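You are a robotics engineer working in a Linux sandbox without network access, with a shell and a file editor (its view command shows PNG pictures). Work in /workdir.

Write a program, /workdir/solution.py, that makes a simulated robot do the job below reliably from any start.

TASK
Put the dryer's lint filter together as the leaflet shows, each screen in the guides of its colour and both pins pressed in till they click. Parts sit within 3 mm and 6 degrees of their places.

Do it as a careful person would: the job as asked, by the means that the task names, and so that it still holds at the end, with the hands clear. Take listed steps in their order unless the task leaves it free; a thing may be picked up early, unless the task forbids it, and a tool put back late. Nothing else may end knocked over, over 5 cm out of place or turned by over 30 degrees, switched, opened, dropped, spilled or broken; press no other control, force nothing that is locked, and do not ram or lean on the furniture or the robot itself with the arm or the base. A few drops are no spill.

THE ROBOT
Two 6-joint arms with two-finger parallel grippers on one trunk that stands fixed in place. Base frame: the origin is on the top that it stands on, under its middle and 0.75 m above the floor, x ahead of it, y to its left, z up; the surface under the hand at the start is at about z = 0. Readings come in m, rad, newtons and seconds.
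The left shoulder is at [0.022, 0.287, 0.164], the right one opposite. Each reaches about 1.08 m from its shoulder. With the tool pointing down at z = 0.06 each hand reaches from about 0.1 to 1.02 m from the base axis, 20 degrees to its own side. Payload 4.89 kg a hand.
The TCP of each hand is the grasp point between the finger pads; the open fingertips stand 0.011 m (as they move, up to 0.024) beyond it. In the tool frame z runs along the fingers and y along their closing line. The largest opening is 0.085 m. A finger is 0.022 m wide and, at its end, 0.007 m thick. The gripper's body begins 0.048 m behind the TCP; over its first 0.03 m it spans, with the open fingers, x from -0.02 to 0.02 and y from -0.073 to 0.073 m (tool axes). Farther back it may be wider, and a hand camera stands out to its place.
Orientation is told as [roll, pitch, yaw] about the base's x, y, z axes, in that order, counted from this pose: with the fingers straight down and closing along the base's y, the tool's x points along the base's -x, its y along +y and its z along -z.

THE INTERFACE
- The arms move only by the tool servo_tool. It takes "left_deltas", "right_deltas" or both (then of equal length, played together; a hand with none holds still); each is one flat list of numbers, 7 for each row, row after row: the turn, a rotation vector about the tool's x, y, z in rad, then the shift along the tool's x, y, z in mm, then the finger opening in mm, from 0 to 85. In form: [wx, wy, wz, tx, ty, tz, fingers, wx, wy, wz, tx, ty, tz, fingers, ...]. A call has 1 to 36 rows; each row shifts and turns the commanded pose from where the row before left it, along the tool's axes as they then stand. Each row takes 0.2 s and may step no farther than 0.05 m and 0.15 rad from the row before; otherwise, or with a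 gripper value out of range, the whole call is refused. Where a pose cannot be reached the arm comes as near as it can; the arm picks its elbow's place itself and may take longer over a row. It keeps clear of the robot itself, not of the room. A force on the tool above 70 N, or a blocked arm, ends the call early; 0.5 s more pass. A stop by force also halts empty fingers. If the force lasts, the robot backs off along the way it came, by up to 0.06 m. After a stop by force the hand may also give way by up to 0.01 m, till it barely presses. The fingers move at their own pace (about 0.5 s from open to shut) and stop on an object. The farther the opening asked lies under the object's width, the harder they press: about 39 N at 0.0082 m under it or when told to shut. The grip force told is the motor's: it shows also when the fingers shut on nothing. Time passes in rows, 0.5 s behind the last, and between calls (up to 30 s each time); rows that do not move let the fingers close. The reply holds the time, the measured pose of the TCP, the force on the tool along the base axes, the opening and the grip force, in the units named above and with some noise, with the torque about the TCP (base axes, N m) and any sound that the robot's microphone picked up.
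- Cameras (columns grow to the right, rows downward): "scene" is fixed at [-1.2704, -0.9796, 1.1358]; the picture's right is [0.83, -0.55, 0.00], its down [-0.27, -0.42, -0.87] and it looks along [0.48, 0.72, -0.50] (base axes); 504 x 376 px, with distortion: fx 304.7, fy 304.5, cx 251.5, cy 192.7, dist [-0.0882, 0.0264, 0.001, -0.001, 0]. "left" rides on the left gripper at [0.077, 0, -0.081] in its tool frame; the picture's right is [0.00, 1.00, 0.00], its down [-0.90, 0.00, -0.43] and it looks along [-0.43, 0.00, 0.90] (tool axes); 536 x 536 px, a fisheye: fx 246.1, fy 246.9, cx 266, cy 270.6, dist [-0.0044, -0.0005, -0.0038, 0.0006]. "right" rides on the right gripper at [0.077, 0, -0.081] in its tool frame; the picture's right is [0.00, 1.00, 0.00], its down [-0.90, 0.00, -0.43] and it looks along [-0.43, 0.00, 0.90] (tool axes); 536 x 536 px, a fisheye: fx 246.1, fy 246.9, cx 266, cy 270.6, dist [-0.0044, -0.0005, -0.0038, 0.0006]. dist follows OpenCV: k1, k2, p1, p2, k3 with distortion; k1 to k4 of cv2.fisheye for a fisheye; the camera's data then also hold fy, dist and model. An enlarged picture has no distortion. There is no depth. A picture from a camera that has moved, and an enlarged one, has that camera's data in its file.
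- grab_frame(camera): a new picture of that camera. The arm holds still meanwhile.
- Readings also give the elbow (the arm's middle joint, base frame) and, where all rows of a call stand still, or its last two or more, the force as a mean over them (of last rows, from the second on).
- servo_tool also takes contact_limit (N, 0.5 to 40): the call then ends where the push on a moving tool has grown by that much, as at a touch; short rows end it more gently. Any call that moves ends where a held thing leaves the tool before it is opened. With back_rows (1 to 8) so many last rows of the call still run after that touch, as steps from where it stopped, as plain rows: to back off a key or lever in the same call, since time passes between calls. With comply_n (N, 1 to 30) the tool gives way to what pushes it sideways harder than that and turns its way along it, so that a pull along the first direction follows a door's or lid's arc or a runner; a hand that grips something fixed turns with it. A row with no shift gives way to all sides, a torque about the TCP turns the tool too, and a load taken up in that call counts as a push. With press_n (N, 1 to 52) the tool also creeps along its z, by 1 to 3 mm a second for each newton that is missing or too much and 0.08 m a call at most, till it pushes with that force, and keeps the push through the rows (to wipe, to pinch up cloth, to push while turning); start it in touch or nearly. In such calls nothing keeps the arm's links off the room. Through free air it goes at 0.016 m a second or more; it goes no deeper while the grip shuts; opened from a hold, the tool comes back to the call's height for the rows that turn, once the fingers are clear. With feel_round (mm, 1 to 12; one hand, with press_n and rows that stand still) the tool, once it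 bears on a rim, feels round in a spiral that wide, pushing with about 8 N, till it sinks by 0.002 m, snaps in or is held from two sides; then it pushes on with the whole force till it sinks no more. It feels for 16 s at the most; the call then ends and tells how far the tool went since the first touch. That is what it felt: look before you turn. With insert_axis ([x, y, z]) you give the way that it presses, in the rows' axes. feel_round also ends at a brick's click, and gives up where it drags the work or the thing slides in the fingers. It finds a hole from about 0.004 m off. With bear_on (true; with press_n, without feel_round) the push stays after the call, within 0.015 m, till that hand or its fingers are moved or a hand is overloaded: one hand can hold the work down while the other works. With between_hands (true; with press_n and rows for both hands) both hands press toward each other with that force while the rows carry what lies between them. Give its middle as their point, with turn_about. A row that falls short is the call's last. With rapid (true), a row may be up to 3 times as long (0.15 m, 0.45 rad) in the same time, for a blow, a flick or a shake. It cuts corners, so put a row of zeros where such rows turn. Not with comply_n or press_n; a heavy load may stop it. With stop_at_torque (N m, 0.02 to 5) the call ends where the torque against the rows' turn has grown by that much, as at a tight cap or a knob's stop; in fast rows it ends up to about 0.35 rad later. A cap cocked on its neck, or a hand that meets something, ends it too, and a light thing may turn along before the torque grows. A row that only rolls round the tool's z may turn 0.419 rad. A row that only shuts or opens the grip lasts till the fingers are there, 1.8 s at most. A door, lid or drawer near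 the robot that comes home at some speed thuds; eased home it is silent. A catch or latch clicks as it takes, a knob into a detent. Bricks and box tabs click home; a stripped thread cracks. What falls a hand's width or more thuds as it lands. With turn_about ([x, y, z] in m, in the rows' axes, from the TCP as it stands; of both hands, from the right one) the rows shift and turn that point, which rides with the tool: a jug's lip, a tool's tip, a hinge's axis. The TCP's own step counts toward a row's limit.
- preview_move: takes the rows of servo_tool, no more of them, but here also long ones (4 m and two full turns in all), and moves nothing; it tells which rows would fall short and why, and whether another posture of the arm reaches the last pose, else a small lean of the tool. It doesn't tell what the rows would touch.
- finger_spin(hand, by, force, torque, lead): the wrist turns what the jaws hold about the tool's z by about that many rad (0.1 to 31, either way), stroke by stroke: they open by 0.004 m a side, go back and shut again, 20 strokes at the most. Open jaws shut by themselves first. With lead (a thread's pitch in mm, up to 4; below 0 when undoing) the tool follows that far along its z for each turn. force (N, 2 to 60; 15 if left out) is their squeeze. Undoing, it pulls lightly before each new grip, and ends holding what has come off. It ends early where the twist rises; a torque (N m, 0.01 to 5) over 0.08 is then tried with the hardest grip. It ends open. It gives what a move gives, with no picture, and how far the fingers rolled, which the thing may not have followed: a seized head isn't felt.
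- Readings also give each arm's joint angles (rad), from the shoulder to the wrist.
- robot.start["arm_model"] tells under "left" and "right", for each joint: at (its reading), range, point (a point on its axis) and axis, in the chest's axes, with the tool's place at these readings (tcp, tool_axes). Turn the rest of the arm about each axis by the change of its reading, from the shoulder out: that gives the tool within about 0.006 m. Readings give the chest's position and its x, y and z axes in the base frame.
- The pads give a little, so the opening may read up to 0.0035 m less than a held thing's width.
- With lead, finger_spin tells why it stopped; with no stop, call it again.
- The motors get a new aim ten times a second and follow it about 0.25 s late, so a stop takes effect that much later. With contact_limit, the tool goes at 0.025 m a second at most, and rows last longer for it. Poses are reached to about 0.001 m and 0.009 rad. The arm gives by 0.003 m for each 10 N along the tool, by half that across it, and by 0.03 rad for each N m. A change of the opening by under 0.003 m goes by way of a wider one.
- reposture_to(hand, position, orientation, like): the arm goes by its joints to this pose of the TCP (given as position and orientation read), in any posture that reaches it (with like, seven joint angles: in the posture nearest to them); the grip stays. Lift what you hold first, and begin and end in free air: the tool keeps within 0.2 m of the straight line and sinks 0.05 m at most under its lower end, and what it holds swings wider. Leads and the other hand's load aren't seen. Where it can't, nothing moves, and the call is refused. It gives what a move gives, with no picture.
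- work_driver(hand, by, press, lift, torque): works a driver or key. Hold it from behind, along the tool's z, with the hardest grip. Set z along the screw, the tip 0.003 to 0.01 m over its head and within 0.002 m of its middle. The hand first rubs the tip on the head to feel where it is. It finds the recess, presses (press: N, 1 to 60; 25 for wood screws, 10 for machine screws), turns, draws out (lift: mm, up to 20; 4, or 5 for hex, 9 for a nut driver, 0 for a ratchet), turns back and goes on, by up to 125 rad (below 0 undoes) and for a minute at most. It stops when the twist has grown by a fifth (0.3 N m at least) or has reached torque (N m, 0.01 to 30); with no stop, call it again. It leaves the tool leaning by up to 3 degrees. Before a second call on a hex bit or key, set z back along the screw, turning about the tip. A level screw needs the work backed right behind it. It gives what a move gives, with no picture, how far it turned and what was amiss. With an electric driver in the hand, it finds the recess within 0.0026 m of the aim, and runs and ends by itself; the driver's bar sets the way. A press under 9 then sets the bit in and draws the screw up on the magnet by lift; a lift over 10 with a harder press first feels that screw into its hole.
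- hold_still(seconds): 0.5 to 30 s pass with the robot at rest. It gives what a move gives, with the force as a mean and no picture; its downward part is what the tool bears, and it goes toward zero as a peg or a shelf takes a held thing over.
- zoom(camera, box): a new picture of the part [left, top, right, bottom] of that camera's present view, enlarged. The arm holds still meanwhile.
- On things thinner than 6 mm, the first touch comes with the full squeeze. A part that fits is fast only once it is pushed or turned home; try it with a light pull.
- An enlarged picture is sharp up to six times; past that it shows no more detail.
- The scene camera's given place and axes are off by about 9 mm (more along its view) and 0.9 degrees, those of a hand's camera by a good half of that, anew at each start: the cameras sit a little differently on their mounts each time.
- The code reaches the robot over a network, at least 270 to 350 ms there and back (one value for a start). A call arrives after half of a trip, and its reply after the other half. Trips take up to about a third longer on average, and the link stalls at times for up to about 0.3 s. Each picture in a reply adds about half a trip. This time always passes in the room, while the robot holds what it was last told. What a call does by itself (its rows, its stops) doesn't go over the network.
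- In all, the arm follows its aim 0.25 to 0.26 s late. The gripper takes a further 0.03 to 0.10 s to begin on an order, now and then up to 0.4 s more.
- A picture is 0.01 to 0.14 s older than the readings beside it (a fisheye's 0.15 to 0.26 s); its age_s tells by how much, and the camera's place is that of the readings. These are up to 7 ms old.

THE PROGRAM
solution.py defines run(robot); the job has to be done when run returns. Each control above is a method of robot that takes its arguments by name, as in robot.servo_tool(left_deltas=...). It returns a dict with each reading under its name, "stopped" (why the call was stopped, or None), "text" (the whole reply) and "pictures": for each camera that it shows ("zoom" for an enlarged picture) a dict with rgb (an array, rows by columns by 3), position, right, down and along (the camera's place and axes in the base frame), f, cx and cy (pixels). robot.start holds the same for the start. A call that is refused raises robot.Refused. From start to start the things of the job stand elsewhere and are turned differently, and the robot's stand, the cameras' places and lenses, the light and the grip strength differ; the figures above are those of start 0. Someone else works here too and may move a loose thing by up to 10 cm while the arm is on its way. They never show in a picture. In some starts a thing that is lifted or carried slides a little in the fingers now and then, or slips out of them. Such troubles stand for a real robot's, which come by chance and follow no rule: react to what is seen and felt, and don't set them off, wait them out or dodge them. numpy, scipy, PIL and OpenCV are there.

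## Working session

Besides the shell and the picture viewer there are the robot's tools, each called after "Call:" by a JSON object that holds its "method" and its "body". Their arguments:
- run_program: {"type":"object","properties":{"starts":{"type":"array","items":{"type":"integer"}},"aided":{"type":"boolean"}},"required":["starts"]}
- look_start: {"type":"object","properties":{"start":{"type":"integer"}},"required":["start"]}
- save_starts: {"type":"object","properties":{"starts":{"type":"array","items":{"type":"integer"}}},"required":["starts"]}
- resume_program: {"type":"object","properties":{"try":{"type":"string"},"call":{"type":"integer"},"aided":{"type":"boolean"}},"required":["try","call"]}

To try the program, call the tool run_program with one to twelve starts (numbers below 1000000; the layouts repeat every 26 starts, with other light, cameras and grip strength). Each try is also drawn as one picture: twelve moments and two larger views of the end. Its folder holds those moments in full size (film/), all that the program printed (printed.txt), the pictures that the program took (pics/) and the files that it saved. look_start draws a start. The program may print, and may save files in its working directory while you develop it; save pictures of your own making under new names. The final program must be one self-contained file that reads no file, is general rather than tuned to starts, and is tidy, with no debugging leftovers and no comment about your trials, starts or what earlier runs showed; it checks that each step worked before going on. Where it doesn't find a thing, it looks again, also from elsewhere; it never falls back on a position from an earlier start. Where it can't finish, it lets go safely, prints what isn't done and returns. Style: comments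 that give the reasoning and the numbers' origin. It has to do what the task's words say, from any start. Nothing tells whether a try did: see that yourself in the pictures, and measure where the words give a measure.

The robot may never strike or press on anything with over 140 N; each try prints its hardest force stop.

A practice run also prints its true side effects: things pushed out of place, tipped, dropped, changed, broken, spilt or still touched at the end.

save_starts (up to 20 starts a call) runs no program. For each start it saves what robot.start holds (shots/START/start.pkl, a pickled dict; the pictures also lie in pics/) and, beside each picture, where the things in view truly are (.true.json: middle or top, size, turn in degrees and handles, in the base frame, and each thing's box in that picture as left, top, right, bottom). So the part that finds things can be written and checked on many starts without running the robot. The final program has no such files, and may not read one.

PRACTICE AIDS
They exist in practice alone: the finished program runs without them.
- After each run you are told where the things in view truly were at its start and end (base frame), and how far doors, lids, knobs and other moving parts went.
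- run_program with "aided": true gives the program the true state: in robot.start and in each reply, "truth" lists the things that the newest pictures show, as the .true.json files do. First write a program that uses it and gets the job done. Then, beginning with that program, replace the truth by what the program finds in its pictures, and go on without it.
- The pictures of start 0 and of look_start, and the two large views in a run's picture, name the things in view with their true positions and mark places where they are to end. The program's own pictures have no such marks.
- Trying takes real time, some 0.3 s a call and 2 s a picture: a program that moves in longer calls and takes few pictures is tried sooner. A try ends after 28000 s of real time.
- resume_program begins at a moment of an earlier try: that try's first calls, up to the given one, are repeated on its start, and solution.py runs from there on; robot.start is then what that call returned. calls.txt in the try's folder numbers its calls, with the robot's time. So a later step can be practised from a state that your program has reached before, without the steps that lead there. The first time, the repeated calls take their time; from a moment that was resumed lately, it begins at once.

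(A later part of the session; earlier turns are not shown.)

```bash
cd /workdir && cat src/f_job.py
```

```text
# ---------------------------------------------------------------- the job

# Setbacks in a row before a part is given up: enough to look twice from each set of places.
MAX_SETBACKS = 8


class Job:
    """Fits the parts one after the other with one hand, and checks each."""

    def __init__(self, robot):
        self.arm = Arm(robot, "right")
        self.scene = Scene(robot, self.arm)
        # Poses at which taking didn't work, so that the next try is another.
        self.failed = []
        # Of the held part: its grasp, the hand's pose when it was taken, and how it sat in the hand then.
        self.grasp = self.origin = self.gripped = None

    # ---- choosing how to hold

    def hand_cost(self, tool, openings, part):
        """How awkward a pose of the hand is; infinite if it is out of reach or touches anything but part."""
        lean = np.arccos(np.clip(-tool[2, 2], -1, 1))
        solved = self.arm.solve(tool) if lean < np.radians(68) else None
        if solved is None:
            return np.inf
        joints, wrist = solved
        fingers = carry(tool, np.vstack([gripper(opening).edges[:, :3] for opening in openings]))
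        bulk = np.vstack([carry(tool, BULK), (wrist[:, None] + JOINT).reshape(-1, 3)])
        tight = self.scene.clearance(fingers, part)
        roomy = min(self.scene.clearance(bulk, part), bulk[:, 2].min() - BOARD)
        if tight < 0.4 * MM or fingers[:, 2].min() < -0.5 * MM or roomy < 5 * MM:
            return np.inf
        return (1.5 * lean + max(0, 1 - tight / 0.008) + 2 * max(0, 1 - roomy / 0.035)
                + self.scene.risk(np.vstack([bulk, fingers])) + 2 * max(0, abs(joints[6]) - 2.5))

    def cheapest(self, ways):
        """Of ways, each a cost, a choice and poses of the hand, the cheapest cost and choice within reach."""
        for cost, choice, tools in sorted(ways, key=lambda way: way[0]):
            if cost < np.inf and all(map(self.scene.route, tools)):
                return cost, choice
        return np.inf, None

    def placing(self, part, in_hand, opening):
        """The cost of seating a part held so, with the best spin and height over the seat at which to let go."""
        ways = []
        for spin in part.spins:
            drops = np.arange(0, part.fall + 1e-6, 2 * MM)
            tools = [self.scene.seat(part) @ spin @ part.over(drop) @ inv(in_hand) for drop in drops]
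            if self.arm.solve(tools[0]) is not None and self.arm.solve(shifted(tools[0], EZ * 0.09)) is not None:
                for drop, tool in zip(drops, tools):
                    cost = self.hand_cost(tool, [opening], part)
                    if cost < np.inf:
                        ways.append((cost + drop / 0.01, (spin, drop), [tool]))
                        break
        return self.cheapest(ways)

    def picks(self, part, frames):
        """The ways to take a part at any of frames, the cheapest first: cost, grasp and the hand's pose."""
        ways = []
        for grasp, frame in itertools.product(part.grasps, frames):
            tool = frame @ grasp.tool
            cost = grasp.cost + self.hand_cost(tool, [grasp.wide, grasp.width], part)
            if cost < np.inf:
                # A failure counts against all that puts the fingers there, and once more against that very pose.
                tried = sum(1 + (askew(tool, old) < 0.5) for old in self.failed
                            if apart(tool, old) < 0.02 and abs(tool[:3, 1] @ old[:3, 1]) > 0.9)
                ways.append((cost + 2 * tried + 0.15 * askew(self.arm.tool, tool), grasp, tool))
        return sorted(ways, key=lambda way: way[0])

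    def stages(self, part, seating):
        """Poses in which the part could rest on a free spot, each with the cost and the hand's pose for going on."""
        # Any part can lie. A block stands well, a pin barely and a screen not at all.
        rests = [(pose(EZ * part.shape.extent[0], turn(EY * -np.pi / 2)), 0)]
        if part.shape in (FOAM, PIN):
            rests.append((pose(EZ * part.shape.extent[2]), 10 if part.shape is PIN else 4))
        for spot, (rest, doubt), yaw in itertools.product(self.scene.spots, rests, np.radians(range(0, 360, 30))):
            laid = pose(spot, turn(EZ * yaw)) @ rest
            if self.scene.clearance(carry(laid, part.shape.edges[:, :3]) + EZ * 5 * MM, part) > 5 * MM:
                # A grasp that can't seat it may still bring it to a further stage, at a high cost.
                ways = [(doubt + cost + min(seating(grasp), 25), tool) for cost, grasp, tool in self.picks(part, [laid])]
                yield laid, *min(ways, key=lambda way: way[0], default=(np.inf, None))

    def plan(self, part, frame):
        """The best way to deal with a part at frame, or None.

        Gives the grasp, the hand's pose for it and, if the part has to be laid down for another
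        grasp before it can be seated, its pose there.
        """
        seating = functools.cache(lambda grasp: self.placing(part, inv(grasp.tool), grasp.loose)[0])
        stages = functools.cache(lambda: list(self.stages(part, seating)))

        @functools.cache
        def staging(grasp):
            return self.cheapest([(more + self.hand_cost(laid @ grasp.tool, [grasp.loose], part), laid,
                                   [laid @ grasp.tool, again]) for laid, more, again in stages()])

        least, best, picks = np.inf, None, self.picks(part, [frame @ twin for twin in part.twins])
        for cost, grasp, tool in picks:
            if cost < least and cost + seating(grasp) < least and self.scene.route(tool):
                least, best = cost + seating(grasp), (grasp, tool, None)
        # Setting the part down counts 4, and going on from there costs at least as much again.
        for cost, grasp, tool in picks:
            if cost + 8 < least and cost + 4 + staging(grasp)[0] < least and self.scene.route(tool):
                least, best = cost + 4 + staging(grasp)[0], (grasp, tool, staging(grasp)[1])
        dbg("plan", least, best and (best[0].width, *best[1:]))  # DBG
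        return best

    # ---- taking

    def measure(self, part, hover):
        """Fit the part's pose to two close views, taken 75 mm apart for depth.

        Even the nearer one keeps 20 mm short of hover, as the open hand is the widest.
        """
        scene = self.scene
        inward = unit(np.array([LANE, scene.middle(), hover[2, 3]]) - hover[:3, 3])
        short = [shifted(hover, 0.095 * turn(EZ * angle) @ inward + 0.02 * EZ) for angle in (0, 1, -1, 2, -2)]
        views = []
        for goals in (short, [shifted(hover, 0.02 * inward), hover]):
            scene.travel(*goals)
            views.append(scene.close_up(carry(part.frame, part.shape.corners), 0.02))
        guesses = [part.frame]
        if part.shape.colour in COLOURS:
            guesses += settle(views, part.shape, carry(part.frame, 0.3 * part.shape.corners), scene.things(part))
        frame, merit = best_fit(views, part.shape, guesses, scene.things(part))
        # The last view alone must agree too, or the part was moved between the two.
        fresh = frame is not None and refine(views[1:], part.shape, frame, LOOSE, [0.8], scene.things(part))[1]
        dbg("inspect", part.name, frame, merit, fresh)  # DBG
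        if min(merit, fresh) < 0.45 or scene.mistaken(part, frame):
            part.frame = None
            raise Trouble(f"the {part.name} isn't where it was")
        part.frame = rested(part.shape, frame)

    def inspect(self, part):
        """Hover over the part and measure it. Gives the plan for it."""
        # From afar a small part's slant is unsure: if no grasp fits, hover as over one that stands upright.
        standing = pose([*part.frame[:2, 3], part.shape.extent[2] + BOARD])
        way = self.plan(part, part.frame) or self.plan(part, standing)
        for _ in range(3):
            if way is None:
                break
            hover = self.scene.lift(way[1])
            self.measure(part, hover)
            way = self.plan(part, part.frame)
            if way and apart(hover, self.scene.lift(way[1])) < 0.02 and askew(hover, way[1]) < 0.3:
                break
        if way is None:
            part.frame = None
            raise Trouble(f"no way to take the {part.name}")
        return way

    def take(self, part, grasp, tool):
        arm, scene = self.arm, self.scene
        # The fingers come down in the plane of their pads, which isn't plumb if the part leans.
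        up = unit(EZ - tool[:3, 1] * tool[2, 1])
        above = shifted(tool, up * 0.03)
        arm.asked = grasp.wide
        scene.travel(scene.lift(above))
        # On a thin part that lies flat every millimetre counts, so the fingers go on till they touch.
        deepest = shifted(tool, up * -0.005) if grasp.spare < 2 * MM else tool
        if arm.feel([above, shifted(tool, up * 0.01)], 0.005) or arm.feel([deepest], 0.0015):
            # Closing makes the fingers longer, so they first come off what they have touched.
            arm.shift(up * (tip_reach(grasp.width) - tip_reach(grasp.wide)))
        if gap(tool, arm.tool)[:3] @ up > grasp.spare + MM:
            self.failed.append(tool)
            raise Trouble(f"something is in the way at the {part.name}")
        # Slowly up to the part, which may stand on a narrow foot, then with the full squeeze.
        arm.grip(max(0, grasp.width - 9 * MM), 3 * MM)
        dbg("gripped", arm.opening, gap(tool, arm.measured()) * 1e3)  # DBG
        if not self.holds(grasp):
            self.failed.append(tool)
            arm.grip(max(grasp.wide, min(arm.opening + 0.01, MAX_OPENING)))
            raise Trouble(f"the fingers missed the {part.name}")
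        scene.held, scene.in_hand = part, inv(arm.tool) @ tool @ inv(grasp.tool)
        self.grasp, self.origin, self.gripped = grasp, arm.tool, scene.in_hand
        arm.shift(EZ * 0.03, 0.008, rest=0)

    def holds(self, grasp):
        """The pads give by up to 3.5 mm; on nothing they close to within a millimetre of what is asked."""
        return max(grasp.width - 4.5 * MM, self.arm.asked + 0.8 * MM) < self.arm.opening < grasp.width + 3 * MM

    # ---- seating

    def check_hold(self):
        """See how the part sits in the fingers now; its weight may have drawn it down between the pads."""
        scene, part = self.scene, self.scene.held
        if not self.holds(self.grasp):
            raise Trouble(f"the {part.name} slipped out of the fingers")
        view = scene.close_up(carry(self.arm.tool @ scene.in_hand, part.shape.corners))
        level = unit(np.cross(view.tool[:3, 1], EZ))
        pads = pose(carry(view.tool, EZ * 0.015), np.c_[level, np.cross(EZ, level), EZ])
        # A part that was stood up on the way may have slid in what is now a level direction.
        turned = self.origin[2, :3] @ view.tool[2, :3] < 0.9
        slack = (0.005 if turned else 0.0007, 0.001, 0.005, 0.05 if part.shape is SEAL else 0.01,
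                 0.1 if turned else 0.01, 0.01)
        slides = [np.zeros(3), -EZ] + ([level, -level] if turned else [])
        fits = [refine([view], part.shape, shifted(view.tool @ self.gripped, slide * 6 * MM), slack,
                       (4, 3, 2, 1.2, 0.8, 0.6), scene.things(), pads) for slide in slides]
        frame, agree = max(fits, key=lambda fit: fit[1] + 0.05 * (fit is fits[0]))
        dbg("hold", gap(self.gripped, inv(view.tool) @ frame) * 1e3, [fit[1] for fit in fits], self.arm.opening, dbg_held(frame, part))  # DBG
        scene.in_hand = inv(view.tool) @ frame
        # Unless it has slid, each fit starts from the grip again, so that their errors don't add up.
        if apart(scene.in_hand, self.gripped) > 2.5 * MM:
            self.gripped = scene.in_hand

    def goal(self, spin, height):
        """The hand's pose with the held part at height over its seat."""
        part = self.scene.held
        return self.scene.seat(part) @ spin @ part.over(height) @ inv(self.scene.in_hand)

    def sees_housing(self):
        return self.scene.follow_housing(self.scene.close_up(carry(self.scene.housing, HOUSING.corners), 0.005))

    def detour(self, tool):
        """A cost for stopping at a pose on the way with the held part."""
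        points = carry(tool @ self.scene.in_hand, self.scene.held.shape.edges[:, :3])
        return apart(tool, self.origin) + self.scene.risk(points) + 10 * (self.scene.clearance(points) < 0.012)

    def bring(self, part):
        """Carry the part over its seat, following the housing if it was moved. Gives the spin and the drop."""
        scene = self.scene
        for _ in range(3):
            cost, choice = self.placing(part, scene.in_hand, self.grasp.loose)
            if cost == np.inf:
                break
            spin, drop = choice
            hover = scene.lift(self.goal(spin, part.depth))
            lookouts = [hover]
            if part.shape is COVER:
                # The cover hides what is under it, so the last look is from beside the housing.
                lookouts = sorted((hover @ pose(step) for step in (0.12 * EY, -0.12 * EY, -0.09 * EX)), key=self.detour)
            scene.travel(*lookouts)
            self.check_hold()
            if self.sees_housing():
                if part.shape is COVER:
                    scene.travel(scene.lift(self.goal(spin, part.depth)))
                return spin, drop
            scene.find_housing()
        raise Trouble(f"the {part.name} can't be brought to its place")

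    def lower(self, part):
        """Feel the part down into its seat. Where it meets an edge, try beside it, and then look again."""
        arm = self.arm
        # The parts have 0.7 to 1 mm of play each way, so steps of 0.9 mm miss no opening.
        cross = [(1, 0), (-1, 0), (0, 1), (0, -1)]
        wider = [(1, 1), (-1, 1), (-1, -1), (1, -1), (2, 0), (-2, 0), (3.5, 0), (-3.5, 0)]
        for pattern in ([], cross, cross + wider):
            spin, drop = self.bring(part)
            if arm.feel([self.goal(spin, part.depth + 10 * MM)], 0.005):
                arm.shift(EZ * 6 * MM)
            self.check_hold()
            if part.shape is not COVER and not self.sees_housing():
                continue
            across, mouth = unit(arm.tool[:3, 1] * [1, 1, 0]), part.depth
            for beside in 0.9 * MM * np.array([(0, 0), *pattern]):
                aside = beside[0] * np.cross(EZ, across) + beside[1] * across
                heights = [*(mouth + np.array([6, 3.5, 1.5]) * MM), max(drop, part.depth - 4 * MM), drop]
                way = [shifted(self.goal(spin, height), aside) for height in heights]
                # A stop comes 0.25 s late, so the mouth is passed at 6 mm a second: 1.5 mm or 5 N too far.
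                if not arm.feel(way[:4], 0.0012, 1.5 * TOUCH):
                    arm.feel(way[4:], 0.0025, 1.5 * TOUCH)
                left = arm.tool[2, 3] - way[-1][2, 3] + drop
                dbg("lowered", left * 1e3, drop, beside * 1e3, gap(arm.tool, way[-1]) * 1e3)  # DBG
                if left < part.fall + MM:
                    return
                if not self.holds(self.grasp):
                    break
                mouth = max(part.depth, left)
        raise Trouble(f"the {part.name} doesn't go in")

    def let_go(self):
        part = self.scene.held
        part.frame = self.arm.tool @ self.scene.in_hand
        self.arm.grip(self.grasp.loose, 4 * MM)
        self.scene.held = None
        self.arm.move([shifted(self.arm.tool, EZ * 0.03)], 0.008, rest=0)
        self.rise()

    def set_down(self, tool):
        """Put the held part down with the hand at this pose; or right below, if the hand can't get there."""
        with contextlib.suppress(Trouble):
            self.scene.travel(self.scene.lift(tool))
        self.arm.feel([at_height(self.arm.tool, tool[2, 3])], 0.003)
        self.let_go()

    def rise(self):
        """Straight up to the travelling height, and only there open wide."""
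        self.arm.move([self.scene.lift(self.arm.tool)], 0.02, rest=0 if self.arm.asked < MAX_OPENING else 1)
        if self.arm.asked < MAX_OPENING:
            self.arm.grip(MAX_OPENING)

    def press(self, part, force):
        """Push on top of a part with the shut fingertips. True if it then is as high as a seated one."""
        arm, scene = self.arm, self.scene
        top = part.seat[2, 3] + part.shape.extent[2] + tip_reach(0)
        arm.asked = 0.0
        scene.travel(*map(scene.lift, scene.upright(part.seat[0, 3], z=top + part.depth)))
        if not arm.feel([at_height(arm.tool, top + 6 * MM)], 0.004):
            if not arm.feel([at_height(arm.tool, top - 4 * MM)], 0.0012):
                self.rise()
                return False
        arm.move([arm.tool], rest=10, press_n=force)
        high = arm.tool[2, 3] - top
        dbg("pressed", high * 1e3, arm.read("wrist_force"))  # DBG
        self.rise()
        return abs(high) < 2 * MM

    def nudge(self, seal):
        """A seal that hangs on the rim stands out on its low side: push it back from there, so that it drops."""
        arm, scene = self.arm, self.scene
        local = inv(scene.housing) @ seal.frame
        sag = local[:2, 2] * np.sign(local[2, 2]) * SEAL.extent[:2]
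        axis = int(np.abs(sag).argmax())
        out = np.eye(3)[axis] * np.sign(sag[axis])
        # The fingers' side, 11 mm from their middle, pushes just over the ledge and beside the pin's boss.
        end = out * (SEAL.extent[axis] + 10.5 * MM) + np.cross(EZ, out) * 0.03 + EZ * (0.0415 + tip_reach(0))
        run_up = out * (abs(local[axis, 3]) + 8 * MM)
        arm.asked = 0.0
        scene.travel(*map(scene.lift, scene.upright(*(end + run_up), across=axis == 1)))
        if not arm.feel([at_height(arm.tool, end[2])], 0.004):
            arm.feel([shifted(arm.tool, scene.housing[:3, :3] @ -run_up)], 0.002)
        self.rise()

    def seated(self, part):
        """Look whether the part sits in its place, well within the task's 3 mm and 6 degrees."""
        scene = self.scene
        along = part.seat[0, 3]
        # Seen from straight above, an upright plate would show little of its height.
        lookout = 0 if part.shape in (SEAL, COVER) else along - np.copysign(0.02, along)
        for _ in range(2):
            scene.travel(*map(scene.lift, scene.upright(lookout, z=0.15) + scene.upright(lookout, 0, 0.15, False)))
            if part.shape is COVER or self.sees_housing():
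                break
            scene.find_housing()
        seat = scene.seat(part)
        view = scene.close_up(carry(seat, part.shape.corners))
        guesses = [pose(EZ * z) for z in np.arange(0, part.depth + 0.003, 0.006)]
        if part.shape in (SEAL, COVER):
            # They may hang with any one side on the rim, which stands 12 and 6 mm over their seats.
            high = 0.006 if part.shape is SEAL else 0.003
            guesses += [pose(EZ * high, turn(side * high * axis))
                        for side in (-1, 1) for axis in (EX / 0.049, EY / 0.089)]
        slack = (0.002, 0.002, 0.003, 0.03, 0.03, 0.03)
        fits = [refine([view], part.shape, seat @ guess, slack, others=scene.things(part)) for guess in guesses]
        frame, agree = max(fits, key=lambda fit: fit[1] + 0.02 * (fit is fits[0]))
        error = part.error(frame, seat)
        dbg("seated", part.name, error * 1e3, agree, [fit[1] for fit in fits])  # DBG
        part.frame = frame if agree > 0.5 else None
        return agree > 0.5 and np.linalg.norm(error[:3]) < 2.3 * MM and np.linalg.norm(error[3:5]) < np.radians(3)

    def secure(self, part):
        """Check a part that was let go at its place, and help it home if it needs that."""
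        if part.shape is PIN:
            clicked = re.search("heard.*(snap|click)", self.arm.heard)
            home = (self.seated(part) and clicked) or self.press(part, 35)
        elif part.shape is SEAL:
            home = self.seated(part)
            for _ in range(3):
                if not home and part.frame is not None:
                    self.nudge(part)
                    home = self.seated(part)
        else:
            home = self.seated(part) or (part.shape is not COVER and self.press(part, 6))
        dbg_truth(self)  # DBG
        if not home:
            raise Trouble(f"the {part.name} doesn't sit in its place")
        part.frame, part.placed = self.scene.seat(part), True

    # ---- the whole

    def entered(self, part):
        """Whether a loose part stands in the mouth of its seat, as after a slip on the way in."""
        error = part.error(part.frame, self.scene.seat(part))
        play, lean = (0.012, 0.25) if part.shape is SEAL else (0.003, 0.1)
        return np.linalg.norm(error[:2]) < play and np.linalg.norm(error[3:5]) < lean and -error[2] < 0.7 * part.depth

    def fit(self, part):
        arm, scene = self.arm, self.scene
        if scene.housing is None:
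            scene.begin()
        if part.frame is None:
            scene.survey()
            if part.frame is None:
                raise Trouble(f"the {part.name} wasn't found")
            if self.entered(part):
                return self.secure(part)
        grasp, tool, laid = self.inspect(part)
        self.take(part, grasp, tool)
        if laid is not None:
            self.set_down(laid @ inv(scene.in_hand))
            raise Trouble(f"the {part.name} was laid down for a better grasp")
        arm.heard = ""
        self.lower(part)
        if part.shape is PIN:
            # The catch gives at about 10 N.
            arm.move([arm.tool], rest=8, press_n=22, insert_axis=[float(x) for x in -arm.tool[2, :3]])
            dbg("pushed", arm.measured() @ scene.in_hand, arm.read("wrist_force"))  # DBG
        self.let_go()
        return self.secure(part)

    def recover(self):
        """After trouble: put back what is still held, and bring the hand up."""
        scene = self.scene
        if scene.held and self.holds(self.grasp):
            self.failed.append(self.origin)
            self.set_down(self.origin)
        elif scene.held:
            scene.held.frame, scene.held = None, None
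        self.rise()

    def work(self):
        """Gives the parts that aren't in. A later part would shut an earlier one out, so none is skipped."""
        waiting, setbacks = list(self.scene.parts), 0
        while waiting and setbacks < MAX_SETBACKS:
            try:
                self.fit(waiting[0])
                waiting, setbacks = waiting[1:], 0
            except (Trouble, self.arm.robot.Refused) as trouble:
                print(f"{trouble}; looking again")
                setbacks += 1
                self.recover()
        self.arm.move([at_height(self.arm.tool, max(self.arm.tool[2, 3], 0.22))])
        return waiting


def run(robot):
    dbg_start(robot)  # DBG
    job = Job(robot)
    if Arm(robot, "left").park():
        print("the left arm was stopped on its way aside")
    missing = [part.name for part in job.work()]
    print(f"not fitted: {', '.join(missing)}" if missing else "the filter is together")
```

```bash
cd /workdir && cat src/z_debug.py && cat build.sh lg.sh && (time timeout 550 python3 sim.py 2>&1 | tail -30)
```

```text
import pickle, time, traceback, builtins, warnings
warnings.filterwarnings('ignore', 'Gimbal')
np.set_printoptions(precision=2, suppress=True, linewidth=220)
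_D = dict(views=[], t=0, log=None, n=0)
def _f(x):
    if isinstance(x, np.ndarray) and x.shape == (4, 4):
        return '<%s|%s>' % (' '.join('%.1f' % v for v in x[:3, 3] * 1e3), ' '.join('%.1f' % v for v in Rotation.from_matrix(x[:3, :3]).as_euler('xyz', True)))
    if isinstance(x, np.ndarray): return '[' + ' '.join('%.2f' % v if abs(v) < 10 else '%.0f' % v for v in x.ravel()) + ']'
    if isinstance(x, (list, tuple)): return '(' + ' '.join(_f(v) for v in x) + ')'
    if isinstance(x, (float, np.floating)): return '%.3g' % x
    return str(x)
def dbg(*a):
    _D['log'].write('%5.1f v%d c%d ' % (_D['t'], len(_D['views']) - 1, _D['n']) + ' '.join(_f(x) for x in a) + '\n'); _D['log'].flush()
def print(*a):
    dbg('PRINT', *a)
    if a != _D.get('last'): builtins.print(*a)
    _D['last'] = a
def dbg_start(robot): pass
def dbg_view(view):
    if len(_D['views']) > 6: _D['views'][-6]._layers = {}; _D['views'][-6]._nearest = {}
    for old in _D['views'][:-12]: old._layers = {}; old._nearest = {}; old._fields = {}; old.rgb = np.asarray(old.picture['rgb'], 'u1'); old.picture = {**old.picture, 'rgb': old.rgb}
    view.fits = {}; view.truth = _D.get('truth'); view.call = _D['n']; view.op = _D.get('op'); _D['views'].append(view)
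_move = Arm.move; _sinit = Scene.__init__; _D['path'] = []
def _mv(self, poses, *a, **k):
    sc = _D.get('scene'); start = self.tool; held = (_name(sc.held.shape), sc.in_hand) if sc and sc.held and self.side == 'right' else None
    out = _move(self, poses, *a, **k)
    _D['path'].append((_D['t'], self.side, [start, *(poses if not out else [self.tool])], self.asked, held)); return out
def _si(self, *a): _sinit(self, *a); _D['scene'] = self
Arm.move = _mv; Scene.__init__ = _si
_known = ('head pan', 'time_s', 'left_', 'right_', 'chest', 'right joints', 'left joints', 'stops so', 'hardest')
def dbg_reply(arm):
    r = arm.reply; _D['t'] = r['time_s']; _D['op'] = arm.opening
    extra = [l for l in r['text'].split('\n') if not l.startswith(_known)]
    if extra or r['stopped']: dbg('  reply', ' / '.join(extra)[:330], arm.measured(), arm.read('wrist_force'), arm.read('moment'))
def dbg_truth(job):
    t = _D.get('truth')
    if not t: return
    h = [x for x in t if x['name'] == 'filter housing']
    if not h: return
    H = pose(np.array(h[0]['centre']) * [1, 1, 0], turn(EZ * np.radians(h[0]['yaw'])))
    dbg('  truth', H, job.scene.housing, *[(x['name'].replace('filter ', '')[:5], carry(inv(H), np.array(x['centre'])) * 1e3, x.get('tilt')) for x in t if x is not h[0] and np.linalg.norm((np.array(x['centre']) - H[:3, 3])[:2]) < .112])
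def dbg_held(frame, part):
    t = [x for x in _D.get('truth') or [] if part.name.split()[0] in x['name']]
    if not t: return ''
    c = carry(frame, EZ * .0235 * (part.shape is COVER))
    x = min(t, key=lambda x: np.linalg.norm(np.array(x['centre']) - c))
    return 'T', (np.array(x['centre']) - c) * 1e3, x.get('tilt')
_refine = refine
def refine(views, shape, frame, slack, reaches=(3, 2, 1.2, 0.8, 0.8), others=(), pivot=None):
    out = _refine(views, shape, frame, slack, reaches, others, pivot)
    for v in views:
        if hasattr(v, 'fits') and out[1] >= v.fits.get(shape, (0, -1))[1]: v.fits[shape] = (out[0], out[1], others, frame)
    return out
class _Robot:
    def __init__(self, r): self.r = r; self.start = r.start; self.Refused = r.Refused
    def __getattr__(self, name):
        def call(**k):
            _D['n'] += 1
            out = getattr(self.r, name)(**k)
            if out.get('truth') and out.get('pictures'): _D['truth'] = out['truth']
            if name == 'preview_move' and 'fall short' in out['text']: dbg('  preview', out['text'][:200].replace('\n', ' '))
            return out
        return call
_run = run
def _name(sh): return {id(HOUSING): 'housing', id(COVER): 'cover', id(CLOSED): 'closed', id(RACKS): 'racks', id(RAILS): 'rails'}.get(id(sh), sh.colour)
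def run(robot):
    _D['log'] = open('log.txt', 'w'); t0 = time.time()
    try: _run(_Robot(robot))
    except Exception:
        dbg(traceback.format_exc()); raise
    finally:
        dbg('real', time.time() - t0, 'cpu', time.process_time())
        pickle.dump((_D['path'], {k: v for k, v in robot.start.items() if k != 'pictures'}), open('path.pkl', 'wb'))
        pickle.dump([dict(picture={**v.picture, 'rgb': cv2.imencode('.png', np.asarray(v.picture['rgb'], 'u1'))[1]}, mount=v.mount, op=v.op, truth=v.truth, call=v.call,
                          fits={_name(s): (f[0], f[1], [(_name(a), b) for a, b in f[2]], f[3]) for s, f in v.fits.items()}) for v in _D['views']], open('views.pkl', 'wb'))

DROPS = ()
_take = Job.take; _servo = Arm._servo; _fit = Job.fit
def _tk(self, part, grasp, tool):
    _take(self, part, grasp, tool)
    k = self.scene.parts.index(part)
    if k in DROPS and k not in _D.setdefault('dropped', set()):
        _D['dropped'].add(k); _D['drop'] = (np.random.default_rng(int(abs(tool[0, 3]) * 1e7)).uniform(0, 0.75) ** 1.5, grasp.width / MM + 6)
def _sv(self, rows, **o):
    if _D.get('drop') and len(rows) > 5:
        share, width = _D.pop('drop'); k = int(share * len(rows)); rows = [list(r) for r in rows[:k + 5]] + [[0] * 6 + [self.asked / MM]] * 3
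        for r in rows[k:k + 3]: r[6] = min(85, width)
        _servo(self, rows, **o); dbg('DROP', _D['scene'].held.name, k, share, self.tool, self.opening); return 'test drop'
    return _servo(self, rows, **o)
def _ft(self, part):
    n = _D.setdefault('tries', {}); n[part] = n.get(part, 0) + 1
    if DROPS and n[part] > 6:
        print('SKIPPED', part.name); part.frame, part.placed = self.scene.seat(part), True; return
    return _fit(self, part)
Job.take = _tk; Arm._servo = _sv; Job.fit = _ft
#!/bin/bash
cd /workdir
if [ "$1" = final ]; then cat src/{a_geom,b_parts,c_view,d_arm,e_scene,f_job}.py | grep -v '# DBG$' > solution.py
else cat src/{a_geom,b_parts,c_view,d_arm,e_scene,f_job,z_debug}.py > solution.py; fi
python3 -c "exec(open('/workdir/solution.py').read())" && wc -l solution.py
#!/bin/bash
sed 's/reply stopped in row/stop row/; s/(right hand): the force on the tool changed.*the tool got//' /workdir/runs/$1/log.txt | grep -Ev "${2:-zzzz}" | cut -c1-${3:-220}
0 fo0.5 fo0.3 or1.2 gr3.8 pu1.0 se2.9d16 co0.1 pi0.9 pi0.9 2.1s | trunk 28 hand seal  [0.14 0.09 0.08] | trolley 26 hand green [0.36 0.31 0.11]
1 fo0.2 fo0.1 or0.9 gr4.4 pu1.0 se2.7d16 co0.2 pi0.8 pi1.9/15 3.4s | trolley 22 hand green [0.39 0.31 0.11]
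2 fo0.1 fo0.9 or1.0 gr3.9 pu1.1 se2.6d16 co0.0 pi0.9 pi0.8 2.4s | trunk 14 hand seal  [0.14 0.   0.1 ] | trolley 26 hand green [0.36 0.31 0.11]
3 fo8.3/60Wd10 fo4.1 or1.0 gr2.8 pu1.0 se2.6d16 co0.0 pi0.8 pi0.9 1.6s | leaflet 17 hand pin [ 0.42 -0.01  0.05] | trunk 13 hand seal  [ 0.14 -0.01  0.1 ] | trolley 26 hand green [0.36 0.26 0.11]
4 fo0.5 fo1.0/15 or1.0 gr4.0 pu1.1 se2.6d16 co0.0 pi0.8 pi0.8 2.0s | trolley 26 hand green [0.36 0.31 0.11]
5 fo0.2 fo1.1 or0.9 gr1.7 pu0.9 se2.5d16 co0.1 pi0.8 pi2.3 2.4s | trunk 26 wrist foam  [0.04 0.18 0.11] | trolley 5 wrist pin [0.36 0.34 0.14]
6 fo8.9/25Wd16 fo1.3/15 or0.8 gr3.3 pu0.8 se2.7d16 co0.2 pi0.9 pi0.9 2.3s | trunk 16 wrist foam  [0.15 0.17 0.11] | trolley 26 hand green [0.36 0.31 0.11]
7 fo0.1 fo3.7 or1.0 gr3.8 pu1.0 se2.6d16 co0.1 pi0.9 pi2.3 2.5s | trunk 13 hand seal  [ 0.14 -0.03  0.1 ] | trolley 26 hand green [0.36 0.26 0.11]
8 fo0.0 fo0.1 or0.9 gr4.6 pu1.0 se2.9d16 co0.2 pi1.0 pi1.1 3.6s | trolley 7 hand green [0.37 0.33 0.11]
9 fo0.1 fo1.0 or0.9 gr3.9 pu1.0 se2.5d16 co0.1 pi1.1 pi1.8/15 1.7s | leaflet 14 hand pin [0.44 0.21 0.07] | trolley 26 hand green [0.36 0.26 0.11]
10 fo0.4 fo0.2 or1.0 gr4.4 pu1.0 se2.8d16 co0.1 pi0.9 pi2.1 2.3s | leaflet 8 hand pin [0.44 0.03 0.05]
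11 fo0.2 fo0.2 or0.8 gr4.2 pu0.9 se2.4d16 co0.2 pi1.3 pi1.1 2.6s | trolley 14 hand green [0.39 0.32 0.11]
12 fo0.4 fo2.5 or1.0 gr3.7 pu1.1 se2.7d16 co0.0 pi0.8 pi0.8 2.0s | trunk 19 hand pin [ 0.14 -0.02  0.08] | trolley -5 hand foam  [0.26 0.3  0.11]
13 fo0.2 fo1.6/15 or0.8 gr1.2 pu0.8 se2.8d16 co0.2 pi0.9 pi0.9 2.4s | trolley 20 load foam  [0.45 0.34 0.08]
14 fo0.0 fo0.1 or0.9 gr1.3 pu0.9 se2.5d16 co0.1 pi0.8 pi1.8/15 3.4s | trolley 26 hand green [0.36 0.31 0.11]
15 fo0.1 fo9.2/25Wd16 or0.8 gr1.1 pu0.8 se2.8d16 co1.5 pi0.8 pi1.8/15 2.2s | leaflet 29 load cover [ 0.4  -0.28  0.14] | trolley 14 load foam  [0.25 0.36 0.04]
16 fo0.2 fo0.6 or0.8 gr1.0 pu0.8 se2.4d16 co0.2 pi1.0 pi2.0/15 1.7s | leaflet 19 hand pin [0.42 0.1  0.05] | trunk 27 hand foam  [0.13 0.07 0.06] | trolley 26 hand green [0.36 0.31 0.11]
17 fo9.0/25Wd16 fo4.9/15 or0.8 gr3.6 pu0.8 se2.6d16 co0.2 pi0.9 pi1.0 2.4s | leaflet 15 wrist foam  [0.47 0.3  0.06] | trolley 26 hand green [0.36 0.31 0.11]
18 fo0.2 fo0.6 or0.8 gr3.7 pu0.9 se2.7d16 co0.2 pi0.9 pi0.9 2.0s | leaflet 29 hand pin [0.42 0.09 0.05] | trunk 28 hand foam  [0.12 0.14 0.06] | trolley 26 hand green [0.36 0.31 0.11]
19 fo0.3 fo3.6 or1.0 gr4.5 pu1.1 se2.7d16 co0.0 pi1.2 pi0.9 3.1s | trunk 25 wrist pin [0.08 0.09 0.14]
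20 fo3.4 fo4.2 or1.0 gr3.9 pu1.1 se2.6d16 co0.0 pi0.8 pi0.9 2.2s | leaflet 17 hand foam  [0.47 0.29 0.06] | trolley 26 hand green [0.36 0.31 0.11]
21 fo0.1 fo11.5/45Wd12 or1.0 gr4.3 pu1.0 se2.7d16 co0.1 pi0.9 pi0.9 2.4s | leaflet 28 load cover [ 0.38 -0.08  0.14] | trunk -3 wrist foam  [0.18 0.16 0.13]
22 fo0.1 fo10.8/45Wd12 or1.0 gr4.5 pu1.1 se2.6d16 co0.0 0.3s | 
23 fo0.1 fo0.2 or1.0 gr4.6 pu1.2 se2.7d16 co0.0 pi0.9 pi0.8 2.0s | trunk 26 hand orang [ 0.15 -0.04  0.09] | trolley 7 hand green [0.39 0.33 0.11]
24 fo1.0/15 fo3.6Wd4 or0.9 gr1.0 pu0.9 se2.5d16 co1.9 pi1.7/15 1.6s | trolley 26 hand green [ 0.36 -0.09  0.11]
25 fo0.0 fo0.0 or0.8 gr4.2 pu0.9 se2.4d16 co0.2 pi0.9 pi0.9 1.5s | trolley 19 hand green [0.39 0.31 0.11]
real	2m40.998s
user	2m25.300s
sys	0m0.299s
```

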